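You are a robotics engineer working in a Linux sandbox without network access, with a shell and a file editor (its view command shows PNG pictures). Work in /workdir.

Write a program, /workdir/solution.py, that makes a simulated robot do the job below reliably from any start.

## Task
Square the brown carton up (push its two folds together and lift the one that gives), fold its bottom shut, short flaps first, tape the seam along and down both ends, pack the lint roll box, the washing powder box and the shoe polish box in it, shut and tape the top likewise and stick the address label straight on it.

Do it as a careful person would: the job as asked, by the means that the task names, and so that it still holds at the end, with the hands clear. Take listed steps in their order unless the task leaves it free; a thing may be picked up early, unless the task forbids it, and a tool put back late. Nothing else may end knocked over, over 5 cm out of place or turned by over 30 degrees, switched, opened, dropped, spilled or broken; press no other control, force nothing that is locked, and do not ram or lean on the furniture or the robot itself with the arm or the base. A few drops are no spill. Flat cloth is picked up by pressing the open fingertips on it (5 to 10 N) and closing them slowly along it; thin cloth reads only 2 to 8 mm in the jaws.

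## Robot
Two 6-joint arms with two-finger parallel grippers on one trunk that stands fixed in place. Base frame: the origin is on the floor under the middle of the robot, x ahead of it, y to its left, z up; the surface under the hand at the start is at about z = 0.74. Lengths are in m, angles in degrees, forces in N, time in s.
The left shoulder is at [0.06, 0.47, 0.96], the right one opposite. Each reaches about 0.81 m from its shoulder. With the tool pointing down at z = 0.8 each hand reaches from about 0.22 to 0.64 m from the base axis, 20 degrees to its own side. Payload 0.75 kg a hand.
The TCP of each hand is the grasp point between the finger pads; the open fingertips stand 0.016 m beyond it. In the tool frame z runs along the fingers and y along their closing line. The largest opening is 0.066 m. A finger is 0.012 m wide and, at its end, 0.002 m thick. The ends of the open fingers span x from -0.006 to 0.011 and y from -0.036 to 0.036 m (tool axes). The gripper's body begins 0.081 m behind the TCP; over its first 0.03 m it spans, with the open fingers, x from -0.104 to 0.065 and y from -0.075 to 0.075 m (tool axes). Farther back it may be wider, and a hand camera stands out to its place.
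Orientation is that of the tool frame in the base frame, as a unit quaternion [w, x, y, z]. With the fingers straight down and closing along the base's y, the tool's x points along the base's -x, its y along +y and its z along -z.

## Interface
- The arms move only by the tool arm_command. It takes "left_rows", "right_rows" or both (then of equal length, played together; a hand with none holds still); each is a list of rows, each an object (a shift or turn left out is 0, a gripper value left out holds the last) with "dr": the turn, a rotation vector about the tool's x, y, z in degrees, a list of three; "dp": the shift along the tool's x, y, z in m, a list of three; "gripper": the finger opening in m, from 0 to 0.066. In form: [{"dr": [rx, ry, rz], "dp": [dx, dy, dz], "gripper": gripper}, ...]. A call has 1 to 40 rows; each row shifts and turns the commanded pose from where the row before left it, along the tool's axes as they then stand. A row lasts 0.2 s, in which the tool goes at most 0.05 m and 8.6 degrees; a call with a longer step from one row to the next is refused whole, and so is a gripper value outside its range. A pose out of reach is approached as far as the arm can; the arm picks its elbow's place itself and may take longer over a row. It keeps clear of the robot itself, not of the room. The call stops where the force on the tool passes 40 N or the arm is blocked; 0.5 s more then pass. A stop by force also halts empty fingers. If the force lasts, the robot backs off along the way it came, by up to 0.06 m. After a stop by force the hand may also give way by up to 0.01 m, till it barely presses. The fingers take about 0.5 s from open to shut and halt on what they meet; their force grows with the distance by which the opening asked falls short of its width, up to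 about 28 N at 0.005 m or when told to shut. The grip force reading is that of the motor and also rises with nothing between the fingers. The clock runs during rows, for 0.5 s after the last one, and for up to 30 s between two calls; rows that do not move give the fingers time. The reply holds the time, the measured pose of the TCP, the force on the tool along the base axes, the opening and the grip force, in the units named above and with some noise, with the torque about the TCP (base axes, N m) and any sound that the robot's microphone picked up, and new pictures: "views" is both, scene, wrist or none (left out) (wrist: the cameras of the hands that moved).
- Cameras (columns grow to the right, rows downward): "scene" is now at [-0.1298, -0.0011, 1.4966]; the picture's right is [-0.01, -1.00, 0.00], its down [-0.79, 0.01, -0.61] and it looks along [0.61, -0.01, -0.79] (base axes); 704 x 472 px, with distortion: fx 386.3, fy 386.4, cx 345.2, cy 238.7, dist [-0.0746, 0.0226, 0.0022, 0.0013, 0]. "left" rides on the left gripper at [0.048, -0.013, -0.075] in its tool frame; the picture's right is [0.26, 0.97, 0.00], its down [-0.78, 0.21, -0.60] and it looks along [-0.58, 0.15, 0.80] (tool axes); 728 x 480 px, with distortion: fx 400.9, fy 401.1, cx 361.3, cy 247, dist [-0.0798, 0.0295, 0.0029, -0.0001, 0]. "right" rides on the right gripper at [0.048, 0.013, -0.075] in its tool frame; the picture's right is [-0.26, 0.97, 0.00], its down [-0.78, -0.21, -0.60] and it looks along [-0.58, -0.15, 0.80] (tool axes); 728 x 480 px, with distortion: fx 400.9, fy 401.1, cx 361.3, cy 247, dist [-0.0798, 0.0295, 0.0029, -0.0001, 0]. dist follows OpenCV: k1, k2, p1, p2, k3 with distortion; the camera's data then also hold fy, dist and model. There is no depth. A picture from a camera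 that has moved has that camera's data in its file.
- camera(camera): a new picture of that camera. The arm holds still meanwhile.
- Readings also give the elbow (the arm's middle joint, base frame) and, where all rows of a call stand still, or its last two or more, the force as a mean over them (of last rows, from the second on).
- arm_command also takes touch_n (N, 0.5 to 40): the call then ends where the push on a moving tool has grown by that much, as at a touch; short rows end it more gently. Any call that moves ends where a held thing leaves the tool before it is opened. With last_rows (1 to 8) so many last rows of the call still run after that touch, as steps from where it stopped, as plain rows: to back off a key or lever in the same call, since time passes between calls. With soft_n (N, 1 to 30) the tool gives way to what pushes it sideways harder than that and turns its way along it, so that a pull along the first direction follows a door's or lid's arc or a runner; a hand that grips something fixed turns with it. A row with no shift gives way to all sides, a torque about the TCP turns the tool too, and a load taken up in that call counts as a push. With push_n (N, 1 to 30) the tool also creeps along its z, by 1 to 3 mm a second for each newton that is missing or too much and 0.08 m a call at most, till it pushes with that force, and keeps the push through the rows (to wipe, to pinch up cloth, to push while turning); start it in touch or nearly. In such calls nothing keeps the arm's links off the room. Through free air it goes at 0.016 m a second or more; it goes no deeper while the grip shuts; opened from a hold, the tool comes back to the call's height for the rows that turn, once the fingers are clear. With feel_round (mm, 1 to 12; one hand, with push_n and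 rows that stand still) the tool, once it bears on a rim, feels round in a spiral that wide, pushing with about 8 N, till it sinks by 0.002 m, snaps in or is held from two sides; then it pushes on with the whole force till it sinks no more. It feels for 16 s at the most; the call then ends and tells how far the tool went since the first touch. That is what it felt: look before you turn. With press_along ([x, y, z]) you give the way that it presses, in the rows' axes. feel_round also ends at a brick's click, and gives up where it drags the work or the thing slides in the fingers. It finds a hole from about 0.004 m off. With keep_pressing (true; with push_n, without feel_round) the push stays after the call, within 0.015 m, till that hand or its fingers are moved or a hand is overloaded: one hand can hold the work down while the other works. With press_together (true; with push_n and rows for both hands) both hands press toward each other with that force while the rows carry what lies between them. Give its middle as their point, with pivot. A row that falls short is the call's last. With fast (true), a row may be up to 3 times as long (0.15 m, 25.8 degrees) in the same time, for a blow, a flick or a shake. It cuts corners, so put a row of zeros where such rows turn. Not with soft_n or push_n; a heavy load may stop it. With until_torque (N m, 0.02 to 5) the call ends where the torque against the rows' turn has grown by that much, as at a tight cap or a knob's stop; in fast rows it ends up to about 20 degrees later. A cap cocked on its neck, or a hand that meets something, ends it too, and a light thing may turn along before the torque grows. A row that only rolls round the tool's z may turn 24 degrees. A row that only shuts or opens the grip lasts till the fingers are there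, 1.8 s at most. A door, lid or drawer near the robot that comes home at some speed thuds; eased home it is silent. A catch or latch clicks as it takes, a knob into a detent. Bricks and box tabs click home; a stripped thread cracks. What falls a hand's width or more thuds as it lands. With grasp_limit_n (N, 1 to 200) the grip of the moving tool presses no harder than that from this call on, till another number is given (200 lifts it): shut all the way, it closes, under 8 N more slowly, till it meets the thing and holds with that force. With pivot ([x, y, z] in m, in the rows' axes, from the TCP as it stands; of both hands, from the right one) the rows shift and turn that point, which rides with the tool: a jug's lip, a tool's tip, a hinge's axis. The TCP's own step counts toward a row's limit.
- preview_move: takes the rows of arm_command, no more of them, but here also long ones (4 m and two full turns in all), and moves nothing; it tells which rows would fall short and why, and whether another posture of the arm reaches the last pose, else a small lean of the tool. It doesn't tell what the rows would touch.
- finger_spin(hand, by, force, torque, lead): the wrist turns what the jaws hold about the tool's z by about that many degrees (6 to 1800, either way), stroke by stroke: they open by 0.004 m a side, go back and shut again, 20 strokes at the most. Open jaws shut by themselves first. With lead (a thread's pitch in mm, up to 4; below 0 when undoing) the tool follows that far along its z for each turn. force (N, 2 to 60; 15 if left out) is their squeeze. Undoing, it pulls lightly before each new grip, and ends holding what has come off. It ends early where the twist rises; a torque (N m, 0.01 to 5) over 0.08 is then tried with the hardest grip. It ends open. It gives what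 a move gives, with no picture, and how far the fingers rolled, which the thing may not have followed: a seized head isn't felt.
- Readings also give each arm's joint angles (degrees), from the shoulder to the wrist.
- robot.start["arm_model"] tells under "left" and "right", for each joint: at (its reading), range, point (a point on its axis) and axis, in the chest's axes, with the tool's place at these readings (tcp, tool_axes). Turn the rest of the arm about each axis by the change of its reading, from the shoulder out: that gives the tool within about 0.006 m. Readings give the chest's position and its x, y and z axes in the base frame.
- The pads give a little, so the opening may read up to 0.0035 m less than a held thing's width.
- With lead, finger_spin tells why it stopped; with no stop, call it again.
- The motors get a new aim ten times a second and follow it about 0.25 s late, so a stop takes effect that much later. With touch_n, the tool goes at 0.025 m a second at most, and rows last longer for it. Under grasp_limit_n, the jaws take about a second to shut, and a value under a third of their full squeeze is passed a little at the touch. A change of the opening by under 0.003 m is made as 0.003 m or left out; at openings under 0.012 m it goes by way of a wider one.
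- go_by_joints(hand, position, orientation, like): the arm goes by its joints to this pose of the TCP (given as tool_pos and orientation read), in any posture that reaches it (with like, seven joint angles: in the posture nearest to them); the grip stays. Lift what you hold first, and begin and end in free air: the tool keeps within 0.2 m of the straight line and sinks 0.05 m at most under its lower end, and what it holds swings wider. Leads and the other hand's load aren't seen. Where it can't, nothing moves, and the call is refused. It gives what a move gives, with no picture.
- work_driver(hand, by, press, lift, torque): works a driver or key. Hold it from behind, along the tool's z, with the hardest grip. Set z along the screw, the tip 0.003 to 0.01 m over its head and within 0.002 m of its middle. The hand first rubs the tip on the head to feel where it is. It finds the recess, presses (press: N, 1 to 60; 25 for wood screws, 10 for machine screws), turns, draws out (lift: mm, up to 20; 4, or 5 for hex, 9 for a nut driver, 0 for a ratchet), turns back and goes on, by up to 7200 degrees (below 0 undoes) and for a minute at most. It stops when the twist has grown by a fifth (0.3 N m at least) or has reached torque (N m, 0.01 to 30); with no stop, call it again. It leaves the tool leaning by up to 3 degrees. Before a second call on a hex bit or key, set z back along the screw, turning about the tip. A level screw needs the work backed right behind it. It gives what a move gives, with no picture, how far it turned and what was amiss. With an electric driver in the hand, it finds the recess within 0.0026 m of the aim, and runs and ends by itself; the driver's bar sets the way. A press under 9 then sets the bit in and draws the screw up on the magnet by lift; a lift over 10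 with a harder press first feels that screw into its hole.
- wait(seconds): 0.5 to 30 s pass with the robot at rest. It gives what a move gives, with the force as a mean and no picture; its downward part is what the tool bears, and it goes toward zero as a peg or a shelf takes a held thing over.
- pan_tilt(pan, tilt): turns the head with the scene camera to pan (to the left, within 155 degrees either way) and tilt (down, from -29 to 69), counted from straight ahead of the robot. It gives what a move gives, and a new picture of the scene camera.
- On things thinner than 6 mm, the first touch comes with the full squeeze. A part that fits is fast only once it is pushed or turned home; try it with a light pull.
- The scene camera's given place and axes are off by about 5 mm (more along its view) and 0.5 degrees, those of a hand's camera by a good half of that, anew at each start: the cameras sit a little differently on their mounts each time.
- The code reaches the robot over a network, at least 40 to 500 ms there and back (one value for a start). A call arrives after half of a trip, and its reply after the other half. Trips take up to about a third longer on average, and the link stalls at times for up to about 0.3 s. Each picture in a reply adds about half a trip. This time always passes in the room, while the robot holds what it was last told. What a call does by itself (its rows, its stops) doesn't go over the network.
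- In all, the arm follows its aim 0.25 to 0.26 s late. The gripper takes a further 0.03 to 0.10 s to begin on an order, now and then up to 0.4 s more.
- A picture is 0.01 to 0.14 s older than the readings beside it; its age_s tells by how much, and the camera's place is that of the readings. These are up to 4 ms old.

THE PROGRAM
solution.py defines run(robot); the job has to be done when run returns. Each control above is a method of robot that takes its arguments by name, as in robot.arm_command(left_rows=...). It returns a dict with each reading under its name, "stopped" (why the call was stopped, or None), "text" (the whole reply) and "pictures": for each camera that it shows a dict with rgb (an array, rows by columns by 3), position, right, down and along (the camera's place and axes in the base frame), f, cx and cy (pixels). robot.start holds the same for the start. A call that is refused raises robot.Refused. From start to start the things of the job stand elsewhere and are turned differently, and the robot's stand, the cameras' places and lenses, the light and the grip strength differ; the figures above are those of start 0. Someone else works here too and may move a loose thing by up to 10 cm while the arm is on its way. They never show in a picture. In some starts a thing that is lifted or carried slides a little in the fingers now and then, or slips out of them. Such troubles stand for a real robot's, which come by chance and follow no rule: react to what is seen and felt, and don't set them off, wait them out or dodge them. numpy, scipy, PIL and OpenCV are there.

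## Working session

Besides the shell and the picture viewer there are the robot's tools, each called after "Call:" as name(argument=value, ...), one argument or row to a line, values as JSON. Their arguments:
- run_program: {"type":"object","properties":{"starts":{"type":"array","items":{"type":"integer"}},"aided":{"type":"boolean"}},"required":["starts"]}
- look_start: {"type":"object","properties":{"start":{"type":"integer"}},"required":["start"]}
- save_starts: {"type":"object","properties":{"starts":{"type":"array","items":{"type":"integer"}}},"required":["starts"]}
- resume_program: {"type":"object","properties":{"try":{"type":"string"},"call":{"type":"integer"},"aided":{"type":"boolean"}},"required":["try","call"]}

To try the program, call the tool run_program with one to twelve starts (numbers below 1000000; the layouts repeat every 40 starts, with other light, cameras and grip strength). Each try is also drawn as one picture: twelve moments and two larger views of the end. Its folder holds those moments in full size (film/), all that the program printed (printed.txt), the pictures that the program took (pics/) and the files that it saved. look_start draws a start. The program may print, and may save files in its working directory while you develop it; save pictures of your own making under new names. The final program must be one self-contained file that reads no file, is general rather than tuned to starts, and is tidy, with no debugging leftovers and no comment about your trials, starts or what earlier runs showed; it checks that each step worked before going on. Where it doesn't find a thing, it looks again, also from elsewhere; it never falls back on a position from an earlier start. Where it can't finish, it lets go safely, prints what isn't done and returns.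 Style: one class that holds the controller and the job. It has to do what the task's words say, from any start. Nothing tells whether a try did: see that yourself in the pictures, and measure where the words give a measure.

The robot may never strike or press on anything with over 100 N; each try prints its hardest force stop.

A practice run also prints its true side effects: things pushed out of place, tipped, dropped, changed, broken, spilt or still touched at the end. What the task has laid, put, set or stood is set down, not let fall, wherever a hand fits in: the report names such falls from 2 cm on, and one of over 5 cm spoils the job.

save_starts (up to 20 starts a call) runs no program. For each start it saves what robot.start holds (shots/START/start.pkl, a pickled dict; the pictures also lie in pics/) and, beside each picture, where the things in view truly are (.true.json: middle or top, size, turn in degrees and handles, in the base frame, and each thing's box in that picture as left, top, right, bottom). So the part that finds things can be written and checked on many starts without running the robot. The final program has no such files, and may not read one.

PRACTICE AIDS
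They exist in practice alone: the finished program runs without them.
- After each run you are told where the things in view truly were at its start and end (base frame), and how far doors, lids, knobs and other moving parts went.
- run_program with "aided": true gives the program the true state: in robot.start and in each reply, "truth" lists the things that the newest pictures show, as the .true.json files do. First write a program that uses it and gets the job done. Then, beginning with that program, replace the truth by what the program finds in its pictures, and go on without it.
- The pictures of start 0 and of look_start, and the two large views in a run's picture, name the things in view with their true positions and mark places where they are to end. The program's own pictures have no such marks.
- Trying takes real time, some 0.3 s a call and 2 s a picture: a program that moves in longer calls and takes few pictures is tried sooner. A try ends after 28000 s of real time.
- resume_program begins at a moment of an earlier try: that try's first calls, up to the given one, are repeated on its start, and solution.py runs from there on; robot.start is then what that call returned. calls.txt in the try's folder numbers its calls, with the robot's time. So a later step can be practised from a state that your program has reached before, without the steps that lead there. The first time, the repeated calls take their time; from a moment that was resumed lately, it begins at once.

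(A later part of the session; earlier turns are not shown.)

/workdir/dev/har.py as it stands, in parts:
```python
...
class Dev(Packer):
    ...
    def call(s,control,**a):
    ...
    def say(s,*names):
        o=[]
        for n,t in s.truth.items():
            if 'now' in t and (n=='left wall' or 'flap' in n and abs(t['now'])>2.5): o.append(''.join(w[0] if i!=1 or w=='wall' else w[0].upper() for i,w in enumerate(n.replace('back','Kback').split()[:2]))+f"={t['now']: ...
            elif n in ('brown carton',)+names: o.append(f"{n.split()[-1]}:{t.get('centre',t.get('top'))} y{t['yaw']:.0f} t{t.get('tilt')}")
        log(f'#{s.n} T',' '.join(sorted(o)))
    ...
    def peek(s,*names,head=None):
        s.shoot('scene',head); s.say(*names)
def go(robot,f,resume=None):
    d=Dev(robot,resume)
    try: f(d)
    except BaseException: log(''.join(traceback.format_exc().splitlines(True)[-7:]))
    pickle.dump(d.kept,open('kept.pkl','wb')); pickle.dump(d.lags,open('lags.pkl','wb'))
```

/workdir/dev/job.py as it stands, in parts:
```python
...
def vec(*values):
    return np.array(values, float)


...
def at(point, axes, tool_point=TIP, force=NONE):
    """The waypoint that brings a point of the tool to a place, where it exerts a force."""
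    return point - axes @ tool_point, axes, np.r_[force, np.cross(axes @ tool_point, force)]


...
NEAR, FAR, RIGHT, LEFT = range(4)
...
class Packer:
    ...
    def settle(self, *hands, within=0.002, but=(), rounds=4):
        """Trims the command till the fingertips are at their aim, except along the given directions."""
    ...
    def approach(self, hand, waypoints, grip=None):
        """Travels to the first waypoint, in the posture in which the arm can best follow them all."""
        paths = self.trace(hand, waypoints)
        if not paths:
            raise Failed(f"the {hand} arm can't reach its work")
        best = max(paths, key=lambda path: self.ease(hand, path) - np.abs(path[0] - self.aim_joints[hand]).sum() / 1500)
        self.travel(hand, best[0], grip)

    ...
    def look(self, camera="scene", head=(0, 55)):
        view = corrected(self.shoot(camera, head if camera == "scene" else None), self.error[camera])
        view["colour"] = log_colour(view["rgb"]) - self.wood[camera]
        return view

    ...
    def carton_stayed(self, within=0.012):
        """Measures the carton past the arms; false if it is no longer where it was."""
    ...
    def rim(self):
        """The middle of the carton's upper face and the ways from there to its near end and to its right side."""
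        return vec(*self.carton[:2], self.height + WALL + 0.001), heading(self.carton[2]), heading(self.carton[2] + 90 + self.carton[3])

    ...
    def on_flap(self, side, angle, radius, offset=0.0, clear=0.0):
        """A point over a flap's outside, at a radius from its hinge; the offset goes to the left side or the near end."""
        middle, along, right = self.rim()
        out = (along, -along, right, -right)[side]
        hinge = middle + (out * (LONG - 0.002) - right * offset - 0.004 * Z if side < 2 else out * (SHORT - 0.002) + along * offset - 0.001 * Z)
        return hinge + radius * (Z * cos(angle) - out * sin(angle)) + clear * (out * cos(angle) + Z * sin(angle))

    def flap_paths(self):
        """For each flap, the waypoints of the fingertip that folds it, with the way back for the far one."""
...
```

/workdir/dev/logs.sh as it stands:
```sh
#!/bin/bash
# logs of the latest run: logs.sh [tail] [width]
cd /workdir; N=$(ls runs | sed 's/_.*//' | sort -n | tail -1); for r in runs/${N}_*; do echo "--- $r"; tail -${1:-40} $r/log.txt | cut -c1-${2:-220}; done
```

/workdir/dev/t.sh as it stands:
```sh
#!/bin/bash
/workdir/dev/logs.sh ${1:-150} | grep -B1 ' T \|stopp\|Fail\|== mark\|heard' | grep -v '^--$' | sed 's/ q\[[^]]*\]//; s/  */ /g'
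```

View /workdir/tmp/m.png

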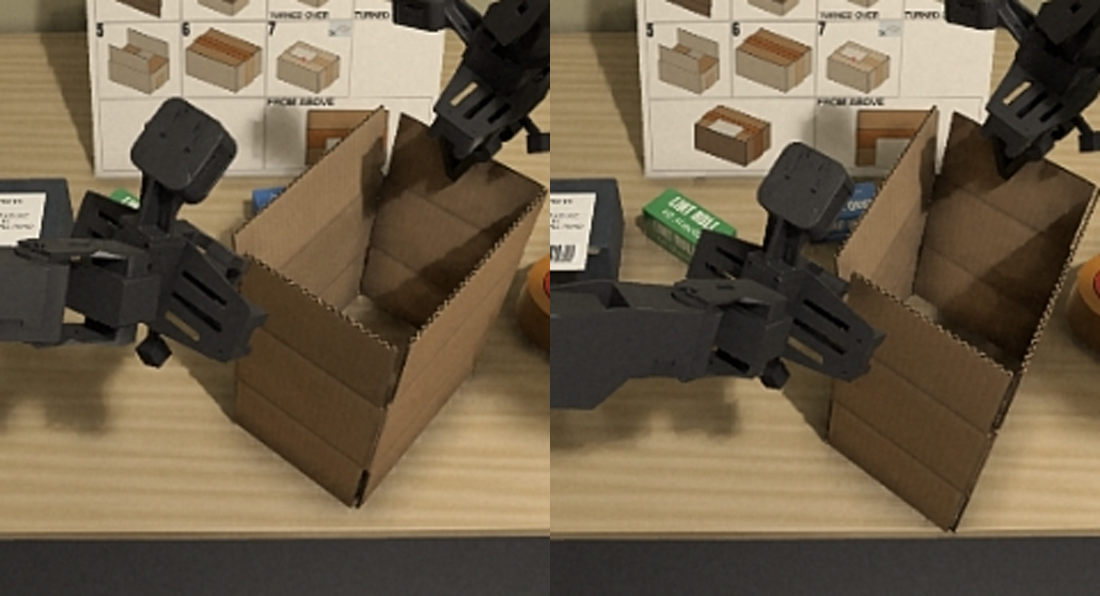

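```bash
cd /workdir; sed -i "s/abs(t\['now'\])>2.5/abs(t['now'])>1.5/" dev/har.py; cat > solution.py <<'E'
import sys; sys.path.insert(0,'/workdir/dev')
from har import *
def f(d):
    d.peek(); d.approach("left", d.flap_paths()[NEAR], 0); d.carton_stayed(.03); d.call('wait',seconds=10); d.carton_stayed(.03); d.verbose=1
    R=d.flap_paths()[NEAR][0][1]; m,a,r=d.rim()
    P=lambda s,t: at(d.on_flap(NEAR,0,.058,t)+a*s,R,vec(-.006,0,.016))
    d.go('left',P(.01,0)); d.settle('left')
    for s,t in ((0,0),(-.005,0),(-.01,0),(-.01,.01),(-.015,.015),(-.02,.015),(-.03,.015),(-.03,0),(-.04,0)):
        d.go('left',P(s,t),step=.003); d.peek()
    d.look('left')
def run(robot): go(robot,f,('086_start0',144))
E
```

```text
(no output)
```

Call:
resume_program(
  try="086_start0",
  call=144,
  aided=true,
)

```text
start 0: the program ran to its end; ended at 285 s after 28 calls; force stops 0; side effects: post carton right bottom is still touched; post carton left bottom is still touched; post carton back bottom is still touched; picture: runs/087_start0/film.png
truly, at the start (base frame, m): brown carton middle [0.405, 0.005, 0.742], turned -90.0 degrees; lint roll box middle [0.595, 0.079, 0.763], turned 138.0 degrees; brown carton inside top [0.36, 0.005, 0.818], turned -90.0 degrees; washing powder box middle [0.629, -0.098, 0.76], turned 10.0 degrees; shoe polish box middle [0.6, -0.205, 0.758], turned -177.0 degrees; address label middle [0.55, 0.22, 0.815], turned -90.0 degrees; brown carton back bottom flap middle [0.316, -0.145, 0.751], turned to 0.0 degrees (shut 90.0, open 0.0); brown carton back wall middle [0.405, -0.145, 0.751], turned to 178.0 degrees (shut 90.0, open 0.0); brown carton left bottom flap middle [0.32, 0.04, 0.748], turned to 0.0 degrees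 (shut 90.0, open 0.0); brown carton front bottom flap middle [0.316, 0.005, 0.742], turned to 0.0 degrees (shut 90.0, open 0.0); brown carton back top flap middle [0.494, -0.145, 0.751], turned to 0.0 degrees (shut 90.0, open 0.0); brown carton left wall middle [0.405, 0.04, 0.748], turned to 2.0 degrees (shut 90.0, open 0.0); brown carton left top flap middle [0.49, 0.04, 0.748], turned to 0.0 degrees (shut 90.0, open 0.0); brown carton front top flap middle [0.494, 0.005, 0.742], turned to 0.0 degrees (shut 90.0, open 0.0); label feeder middle [0.576, 0.22, 0.777], turned -90.0 degrees; red tape gun middle [0.444, -0.403, 0.769], turned 5.0 degrees
truly, at the end (base frame, m): brown carton middle [0.314, -0.25, 0.867], turned -18.0 degrees; lint roll box middle [0.595, 0.079, 0.763], turned 138.0 degrees; brown carton inside top [0.338, -0.177, 0.912], turned -18.0 degrees; washing powder box middle [0.629, -0.098, 0.76], turned 10.0 degrees; shoe polish box middle [0.6, -0.205, 0.758], turned -177.0 degrees; address label middle [0.55, 0.22, 0.815], turned -90.0 degrees; brown carton right bottom flap middle [0.473, -0.229, 0.952], turned to 0.2 degrees (shut 90.0, open 0.0); brown carton left bottom flap middle [0.262, -0.16, 0.953], turned to 1.3 degrees (shut 90.0, open 0.0); brown carton right wall middle [0.473, -0.229, 0.867], turned to 64.5 degrees (shut 90.0, open 0.0); brown carton back bottom flap middle [0.421, -0.132, 0.956], turned to -8.9 degrees (shut 90.0, open 0.0); brown carton left wall middle [0.261, -0.158, 0.868], turned to 64.5 degrees (shut 90.0, open 0.0); brown carton back wall middle [0.419, -0.137, 0.868], turned to 115.5 degrees (shut 90.0, open 0.0); brown carton front bottom flap middle [0.315, -0.251, 0.956], turned to 0.1 degrees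 (shut 90.0, open 0.0); brown carton right top flap middle [0.472, -0.228, 0.782], turned to 0.0 degrees (shut 90.0, open 0.0); brown carton left top flap middle [0.26, -0.158, 0.783], turned to 0.0 degrees (shut 90.0, open 0.0); brown carton back top flap middle [0.418, -0.137, 0.779], turned to 0.8 degrees (shut 90.0, open 0.0)
truly, parts that move: brown carton back bottom flap turns from 90 (shut) to 0 (open) degrees: 0 at the start, -8.9 to 0 on the way, -8.9 at the end; brown carton back wall turns from 90 (shut) to 0 (open) degrees: 178 at the start, 85.6 to 178 on the way, 115.5 at the end; brown carton left bottom flap turns from 90 (shut) to 0 (open) degrees: 0 at the start, -14.2 to 1.3 on the way, 1.3 at the end; brown carton front bottom flap turns from 90 (shut) to 0 (open) degrees: 0 at the start, 0 to 0.1 on the way, 0.1 at the end; brown carton back top flap turns from 90 (shut) to 0 (open) degrees: 0 at the start, 0 to 1.8 on the way, 0.8 at the end; brown carton left wall turns from 90 (shut) to 0 (open) degrees: 2 at the start, 2 to 94.4 on the way, 64.5 at the end; brown carton left top flap turns from 90 (shut) to 0 (open) degrees: 0 at the start, 0 to 0 on the way, 0 at the end; brown carton front top flap turns from 90 (shut) to 0 (open) degrees: 0 at the start, 0 to 1.3 on the way, 0.9 at the end
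```

```bash
cd /workdir; dev/t.sh
```

```text
--- runs/087_start0
#145 T KB=-9 carton:[0.334, -0.207, 0.866] y-42 t90 lw=89
stayed [ 0.384 -0.151 140.045 -2.764 -1.241 -0.469 0.583 -5.372] 0.18453777219221348
#150 T KB=-9 carton:[0.333, -0.209, 0.866] y-40 t90 lw=88
stayed [ 0.384 -0.151 140.045 -2.764 -1.241 -0.544 0.583 -5.477] 0.18866440879874402
#152 T KB=-9 carton:[0.333, -0.209, 0.866] y-40 t90 lw=88
#154 l [ 0.293 -0.075 0.968] e[1 0 0] F[-1 6 0] w0.000
#155 T KB=-9 carton:[0.33, -0.212, 0.867] y-38 t90 lw=86
#156 l [ 0.297 -0.078 0.967] e[ 1 -1 0] F[-2 8 1] w0.000
#157 T KB=-9 carton:[0.324, -0.223, 0.867] y-32 t90 lw=80
#158 l [ 0.301 -0.082 0.968] e[1 0 0] F[-2 7 0] w0.000
#159 T KB=-9 carton:[0.319, -0.233, 0.867] y-26 t90 lw=74
#160 l [ 0.308 -0.076 0.964] e[1 1 3] F[ 1 -7 -2] w0.000
#161 T KB=-9 carton:[0.318, -0.235, 0.867] y-25 t90 lw=73
#162 l [ 0.315 -0.073 0.963] e[ 1 -1 4] F[-1 0 -2] w0.000
#163 T KB=-9 carton:[0.318, -0.236, 0.866] y-24 t90 lw=72
#164 l [ 0.319 -0.077 0.967] e[1 0 1] F[-2 6 2] w0.000
#165 T KB=-9 carton:[0.318, -0.236, 0.866] y-24 t90 lw=72
#166 l [ 0.323 -0.086 0.967] e[5 2 0] F[-2 7 1] w0.000
#167 T KB=-9 carton:[0.317, -0.24, 0.867] y-23 t90 lw=69
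#168 l [ 0.318 -0.095 0.967] e[0 0 0] F[-2 5 0] w0.000
#169 T KB=-9 carton:[0.315, -0.245, 0.867] y-20 t90 lw=67
#170 l [ 0.317 -0.105 0.969] e[ 8 3 -1] F[-3 8 1] w0.000
#171 T KB=-9 carton:[0.314, -0.25, 0.867] y-18 t90 lw=64
```

```bash
cd /workdir && ls && wc -l src/*.py dev/*.py && cat src/a_head.py
```

```text
dev
pics
runs
shots
solution.py
src
start0
tmp
   342 src/a_head.py
   178 src/b_see.py
    97 src/c_things.py
   291 src/d_ctrl.py
    82 src/e_look.py
   138 src/f_boxes.py
   156 src/g_square.py
   188 src/h_flaps.py
    65 dev/ba.py
    19 dev/base0.py
    18 dev/cam.py
    29 dev/err.py
    10 dev/film.py
    24 dev/fit.py
    10 dev/fric.py
    61 dev/har.py
    18 dev/hgrid.py
  1472 dev/job.py
    33 dev/kept.py
    52 dev/kin.py
     7 dev/lags.py
    23 dev/lay.py
    26 dev/lay2.py
   210 dev/lib.py
    17 dev/mont.py
    28 dev/off.py
    26 dev/pick.py
    23 dev/plan40.py
    25 dev/t40.py
    17 dev/topview.py
  3685 total
"""Erects, packs, tapes and labels a carton with two soft six-joint arms and three cameras."""
import itertools

import cv2
import numpy as np
from scipy import optimize, sparse
import scipy.sparse.linalg
from scipy.spatial.transform import Rotation

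X, Y, Z = np.eye(3)
NONE = np.zeros(3)
HANDS = ("left", "right")
SIDE = {"left": -1, "right": 1}
OTHER = {"left": "right", "right": "left"}
TABLE = 0.742
PLATFORM = np.array([[-0.4, -0.7, 0.833], [0.19, -0.7, 0.833], [0.19, 0.7, 0.833], [-0.4, 0.7, 0.833]])

# The joints: range, stiffness (N m a degree), lag by friction (degrees) and sag under the arm's weight (degrees a N m).
LIMITS = np.array([[-175, 175], [-104, 70], [2, 178], [-175, 175], [-105, 126], [-175, 175]], float)
STIFFNESS = np.array([1.25, 4.6, 4.0, 1.0, 1.6, 0.2])
FRICTION = np.array([0.15, 0.66, 0.42, 0.18, 0.24, 0.19])
SAG = np.array([0.0, 0.13, 0.115, 0.95, 0.45, 1.0])
UPPER_ARM, FOREARM, WRIST = np.array([0.06, 0.0, 0.3]), 0.3, 0.1998
OPEN = 0.066
DOWN = np.diag([-1.0, 1.0, -1.0])
TIP = np.array([0.0025, 0.0, 0.015])
FOLD_TIP = {"left": np.array([0.0025, -0.002, 0.016]), "right": np.array([0.0025, -0.016, 0.016])}
FOLD_OPENING = {"left": 0.0, "right": 0.032}
REST = np.array([-10.0, -20.0, 105.0, 0.0, 85.0, 0.0])
SURVEY = np.array([[-7, 30, 63, 29, 110, -61], [58, 24, 70, -51, 63, -114], [79, -45, 154, -102, 31, -116],
                   [78, -18, 119, 153, -79, -157], [42, 35, 37, 11, 71, 128], [-40, -40, 145, 75, 90, 70],
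                   [-29, -28, 150, -129, -88, 126], [40, -10, 105, 0, 85, 10]], float)


class Failed(Exception):
    """A step of the job could not be done."""


def vec(*values):
    return np.array(values, float)


def sin(degrees):
    return np.sin(np.radians(degrees))


def cos(degrees):
    return np.cos(np.radians(degrees))


def unit(v):
    return np.asarray(v, float) / np.linalg.norm(v)


def wrap(degrees, period=360):
    return (degrees + period / 2) % period - period / 2


def heading(degrees):
    return vec(cos(degrees), sin(degrees), 0)


def azimuth(v):
    return np.degrees(np.arctan2(v[1], v[0]))


def turn(axis, degrees):
    """The rotation about a unit axis."""
    k = np.array([[0, -axis[2], axis[1]], [axis[2], 0, -axis[0]], [-axis[1], axis[0], 0]])
    return np.eye(3) + sin(degrees) * k + (1 - cos(degrees)) * k @ k


def to_vector(rotation):
    return Rotation.from_matrix(rotation).as_rotvec(degrees=True)


def from_vector(degrees):
    angle = np.linalg.norm(degrees)
    return turn(degrees / angle, angle) if angle > 1e-9 else np.eye(3)


def frame(z, x=None, y=None):
    """Axes with this z, and x or y as near to the given one as can be."""
    z = unit(z)
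    x = unit(np.cross(y, z) if x is None else x - z * (x @ z))
    return np.c_[x, np.cross(z, x), z]


def at(point, axes, tool_point=TIP, force=NONE):
    """The waypoint that brings a point of the tool to a place, where it exerts a force."""
    return point - axes @ tool_point, axes, np.r_[force, np.cross(axes @ tool_point, force)]


def shifted(waypoint, shift):
    """The waypoint moved, without its force."""
    return at(waypoint[0] + shift, waypoint[1], NONE)


def loaded(waypoint, force, tool_point=TIP):
    """The waypoint with a further force."""
    return waypoint[0], waypoint[1], waypoint[2] + at(NONE, waypoint[1], tool_point, force)[2]


def between(a, b, share):
    return (a[0] + (b[0] - a[0]) * share, a[1] @ from_vector(to_vector(a[1].T @ b[1]) * share),
            a[2] + (b[2] - a[2]) * share)


def steps(a, b, step, angle):
    return max(1, int(np.ceil(max(np.linalg.norm(b[0] - a[0]) / step,
                                  np.linalg.norm(to_vector(a[1].T @ b[1])) / angle) - 1e-6)))


def shoulder(hand):
    return vec(0.06, -0.47 * SIDE[hand], 0.96)


def forward(hand, q):
    """The TCP, the tool's axes, the elbow and the wrist at these joint angles."""
    s = SIDE[hand]
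    axes = turn(Z, s * q[0]) @ turn(Y, q[1])
    elbow = shoulder(hand) + axes @ UPPER_ARM
    axes = axes @ turn(Y, q[2])
    wrist = elbow + axes[:, 2] * FOREARM
    axes = axes @ turn(Z, s * q[3]) @ turn(Y, q[4]) @ turn(Z, s * q[5])
    return wrist + axes[:, 2] * WRIST, axes, elbow, wrist


def inverse(hand, waypoint):
    """The joint angles for a pose, with the wrist bent either way; none if it is out of reach."""
    s, upper = SIDE[hand], np.linalg.norm(UPPER_ARM)
    w = waypoint[0] - waypoint[1][:, 2] * WRIST - shoulder(hand)
    d = np.linalg.norm(w)
    if not 0.1 < d < upper + FOREARM - 0.008:
        return []
    slope = np.degrees(np.arctan2(np.hypot(w[0], w[1]), w[2]))
    lift = slope - np.degrees(np.arccos((upper**2 + d * d - FOREARM**2) / (2 * upper * d))
                              + np.arctan2(UPPER_ARM[0], UPPER_ARM[2]))
    pitch = slope + np.degrees(np.arccos((FOREARM**2 + d * d - upper**2) / (2 * FOREARM * d)))
    m = (turn(Z, azimuth(w)) @ turn(Y, pitch)).T @ waypoint[1]
    bend = np.degrees(np.arccos(np.clip(m[2, 2], -1, 1)))
    return [vec(s * azimuth(w), lift, pitch - lift, s * azimuth(k * m[:, 2]), k * bend,
                s * azimuth((-k * m[2, 0], k * m[2, 1]))) for k in (1, -1)]


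def nearest(hand, waypoint, like):
    found = [like + wrap(q - like) for q in inverse(hand, waypoint)]
    return min(found, key=lambda q: np.abs(q - like).sum()) if found else None


def margin(q):
    return min((q - LIMITS[:, 0]).min(), (LIMITS[:, 1] - q).min())


def jacobian(hand, q):
    """The TCP's shift and turn for a turn of each joint (radians)."""
    s = SIDE[hand]
    tcp, axes, elbow, wrist = forward(hand, q)
    base = turn(Z, s * q[0])
    fore = base @ turn(Y, q[1] + q[2])
    turns = np.array([s * Z, base[:, 1], base[:, 1], s * fore[:, 2], (fore @ turn(Z, s * q[3]))[:, 1], s * axes[:, 2]])
    places = np.array([shoulder(hand), shoulder(hand), elbow, wrist, wrist, wrist])
    return np.c_[np.cross(turns, tcp - places), turns].T


def own_weight(hand, q):
    """The torque with which each joint holds the arm up."""
    tcp, axes, elbow, wrist = forward(hand, q)
    torque = np.zeros(6)
    for weight, centre, joints in ((7.8, (shoulder(hand) + elbow) / 2, 2), (8.8, (elbow + wrist) / 2, 3),
                                   (8.3, wrist + axes @ vec(-0.012, 0, 0.085), 6)):
        torque[:joints] += (jacobian(hand, q).T @ np.r_[weight * Z, np.cross(centre - tcp, weight * Z)])[:joints]
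    return torque


def project(view, points):
    """The pixels (column, row) of points; those outside the lens's field land far off the picture."""
    local = (np.asarray(points) - view["place"]) @ view["axes"]
    depth = np.maximum(local[..., 2], 1e-3)
    x, y = np.clip(local[..., 0] / depth, -2, 2), np.clip(local[..., 1] / depth, -2, 2)
    k1, k2, p1, p2, k3 = view["dist"]
    r2 = x * x + y * y
    gain = 1 + r2 * (k1 + r2 * (k2 + r2 * k3))
    return np.stack([view["f"] * (x * gain + 2 * p1 * x * y + p2 * (r2 + 2 * x * x)) + view["cx"],
                     view["fy"] * (y * gain + p1 * (r2 + 2 * y * y) + 2 * p2 * x * y) + view["cy"]], -1)


def undistort(view, pixels):
    """The rays through pixels in the camera's axes, with z = 1."""
    lens = np.array([[view["f"], 0, view["cx"]], [0, view["fy"], view["cy"]], [0, 0, 1.0]])
    flat = cv2.undistortPoints(np.asarray(pixels, float).reshape(-1, 1, 2), lens, np.asarray(view["dist"], float))
    return np.c_[flat.reshape(-1, 2), np.ones(len(flat))]


def on_level(view, pixels, z):
    rays = undistort(view, pixels) @ view["axes"].T
    return view["place"] + rays * ((z - view["place"][2]) / np.minimum(rays[:, 2], -1e-3))[:, None]


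def corrected(shot, error):
    """A picture with its camera's true pose, given six joint offsets and the mount's shift and turn."""
    place, axes = shot["place"], shot["axes"]
    if shot["camera"] in HANDS:
        read, true = forward(shot["camera"], shot["q"]), forward(shot["camera"], shot["q"] + error[:6])
        change = true[1] @ read[1].T
        place, axes = true[0] + change @ (place - read[0]), change @ axes
    return {**shot, "place": place + axes @ error[6:9], "axes": axes @ from_vector(error[9:])}


def feature_tracks(shots):
    """Points seen in three pictures or more, each as a list of (picture, ray in its camera's axes)."""
    sift, found = cv2.SIFT_create(1500, contrastThreshold=0.02), []
    for shot in shots:
        zoom = 2 if shot["camera"] == "scene" else 1
        grey = cv2.resize(cv2.cvtColor(shot["rgb"], cv2.COLOR_RGB2GRAY), None, fx=zoom, fy=zoom,
                          interpolation=cv2.INTER_CUBIC)
        lit = (cv2.blur(grey, (15, 15)) > 0.35 * np.percentile(grey, 85)).astype(np.uint8)
        keys, marks = sift.detectAndCompute(grey, cv2.erode(lit, np.ones((9, 9), np.uint8)))
        pixels = (np.array([k.pt for k in keys] or [(0, 0)]) + 0.5) / zoom - 0.5
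        found.append((marks, undistort(shot, pixels), on_level(shot, pixels, TABLE + 0.03)))
    parent = {}

    def root(node):
        while parent.setdefault(node, node) != node:
            node = parent[node]
        return node

    for i, j in itertools.combinations(range(len(shots)), 2):
        if shots[i]["camera"] == shots[j]["camera"] == "scene" or min(len(found[i][1]), len(found[j][1])) < 12:
            continue
        pairs = np.array([(a.queryIdx, a.trainIdx) for a, b in cv2.BFMatcher().knnMatch(found[i][0], found[j][0], 2)
                          if a.distance < 0.75 * b.distance], int).reshape(-1, 2)
        pairs = pairs[np.linalg.norm(found[i][2][pairs[:, 0]] - found[j][2][pairs[:, 1]], axis=1) < 0.25]
        if len(pairs) >= 12:
            good = cv2.findEssentialMat(found[i][1][pairs[:, 0], :2], found[j][1][pairs[:, 1], :2], np.eye(3),
                                        cv2.RANSAC, 0.999, 0.003)[1]
            if good is not None and np.count_nonzero(good) >= 10:
                for a, b in pairs[good.ravel() > 0]:
                    parent[root((i, a))] = root((j, b))
    groups = {}
    for node in list(parent):
        groups.setdefault(root(node), []).append(node)
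    return [[(i, found[i][1][k]) for i, k in group] for group in groups.values()
            if len({i for i, _ in group}) == len(group) >= 3]


def meeting_point(places, directions):
    across = np.eye(3) - directions[:, :, None] * directions[:, None, :] / (directions**2).sum(1)[:, None, None]
    return np.linalg.solve(across.sum(0) + 1e-9 * np.eye(3), np.einsum("nij,nj->i", across, places))


def adjust_bundle(shots):
    """The errors of the arms and camera mounts that make the pictures agree, and each camera's count of good points."""
    cameras, tracks, points = HANDS + ("scene",), [], []
    for track in feature_tracks(shots):
        point = meeting_point(np.array([shots[i]["place"] for i, _ in track]),
                              np.array([shots[i]["axes"] @ ray for i, ray in track]))
        if 0.2 < point[0] < 1.0 and 0.66 < point[2] < 1.05:
            tracks.append(track)
            points.append(point)
    if len(tracks) < 50:
        raise Failed("the cameras see too little to be calibrated")
    seen_in = np.array([i for track in tracks for i, _ in track])
    which = np.array([n for n, track in enumerate(tracks) for _ in track])
    rays = np.array([ray[:2] for track in tracks for _, ray in track])
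    owner = np.array([cameras.index(shot["camera"]) for shot in shots])
    spread = np.outer((1, 1, 2), (0.6, 0.4, 0.4, 2, 2, 1.5, 0.0025, 0.0025, 0.0035, 0.2, 0.2, 0.2))
    prior = np.r_[(0.7 / spread.ravel())**2, np.full(3 * len(points), 10.0)]
    columns = np.repeat(np.c_[owner[seen_in, None] * 12 + np.arange(12), 36 + which[:, None] * 3 + np.arange(3)], 2, 0)
    errors, points = np.zeros((3, 12)), np.array(points)

    def misfit(error, point):
        views = [corrected(shot, error[k]) for shot, k in zip(shots, owner)]
        local = np.einsum("nji,nj->ni", np.array([v["axes"] for v in views])[seen_in],
                          point[which] - np.array([v["place"] for v in views])[seen_in])
        return (local[:, :2] / local[:, 2:] - rays) * 400

    for tolerance in np.maximum(25 * 0.75**np.arange(20), 0.7):
        miss = misfit(errors, points)
        weight = 1 / np.sqrt(1 + (miss**2).sum(1, keepdims=True) / tolerance**2)
        slopes = [misfit(errors + 1e-5 * e, points) for e in np.eye(12)]
        slopes += [misfit(errors, points + 1e-5 * e) for e in np.eye(3)]
        slopes = np.stack([(s - miss) * weight / 1e-5 for s in slopes], -1)
        system = sparse.csr_matrix((slopes.ravel(), (np.repeat(np.arange(miss.size), 15), columns.ravel())),
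                                   shape=(miss.size, len(prior)))
        change = sparse.linalg.spsolve((system.T @ system + sparse.diags(prior)).tocsc(),
                                       system.T @ (miss * weight).ravel()
                                       + prior * np.r_[errors.ravel(), np.zeros(points.size)])
        errors, points = errors - change[:36].reshape(3, 12), points - change[36:].reshape(-1, 3)
    good = np.linalg.norm(misfit(errors, points), axis=1) < 1.2
    return dict(zip(cameras, errors)), np.bincount(owner[seen_in][good], minlength=3)


def block(centre, yaw, size):
    """An upright box as an obstacle: its middle, axes and half size."""
    return np.array(centre, float), turn(Z, yaw), np.array(size, float) / 2


def on_table(place, size, offset=(0, 0)):
    """A block on the table; place is x, y and heading, and the offset goes along and across that heading."""
    return block(vec(*place[:2], TABLE + size[2] / 2) + turn(Z, place[2]) @ vec(*offset[:2], 0), place[2], size)


def gap_to(spheres, box):
    """The least distance of spheres (rows of x, y, z, radius) from a box."""
    out = np.abs((spheres[:, :3] - box[0]) @ box[1]) - box[2]
    return (np.linalg.norm(np.maximum(out, 0), axis=1) + np.minimum(out.max(1), 0) - spheres[:, 3]).min()


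def footprint(box):
    """Points round the sides of an upright box, as spheres 5 mm over the table."""
    corners = box[0] + np.array([(-1, -1, 0), (1, -1, 0), (1, 1, 0), (-1, 1, 0)]) * box[2] @ box[1].T
    ring = np.linspace(corners, np.roll(corners, -1, 0), 8, endpoint=False).reshape(-1, 3)
    return np.c_[ring[:, :2], np.full((len(ring), 2), (TABLE + 0.005, 0))]


def clearance(things, zones):
    """The least distance over the table between small blocks and larger ones."""
    points = np.concatenate([footprint(thing) for thing in things])
    return min((gap_to(points, zone) for zone in zones), default=1.0)


def gap_between(a, b):
    return (np.linalg.norm(a[:, None, :3] - b[None, :, :3], axis=2) - a[:, 3:] - b[:, 3]).min()


def hand_spheres(opening):
    """The fingers (first ten rows), rail, cameras and wrist as spheres in the tool's axes."""
    finger = ((0.0025, 0.001, 0.010, 0.005), (0.002, 0.002, -0.004, 0.009), (0, 0.004, -0.02, 0.014),
              (0, 0.006, -0.04, 0.02), (0, 0.008, -0.062, 0.025))
    return np.array([(x, s * (opening / 2 + y), z, r) for x, y, z, r in finger for s in (-1, 1)]
                    + [(x, y, -0.097, 0.017) for x in (-0.012, 0.012) for y in np.linspace(-0.06, 0.06, 5)]
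                    + [(0.046, -0.01, -0.094, 0.018), (0.046, 0.01, -0.094, 0.018), (-0.055, 0, -0.12, 0.028),
                       (-0.086, 0, -0.118, 0.028), (0, 0, -0.135, 0.04), (0, 0, -0.17, 0.035), (0, 0, -0.2, 0.04)])


def placed(spheres, pose):
    return np.c_[pose[0] + spheres[:, :3] @ pose[1].T, spheres[:, 3]]


def rod(a, b, radius, count):
    return np.c_[np.linspace(a, b, count), np.full(count, radius)]
```

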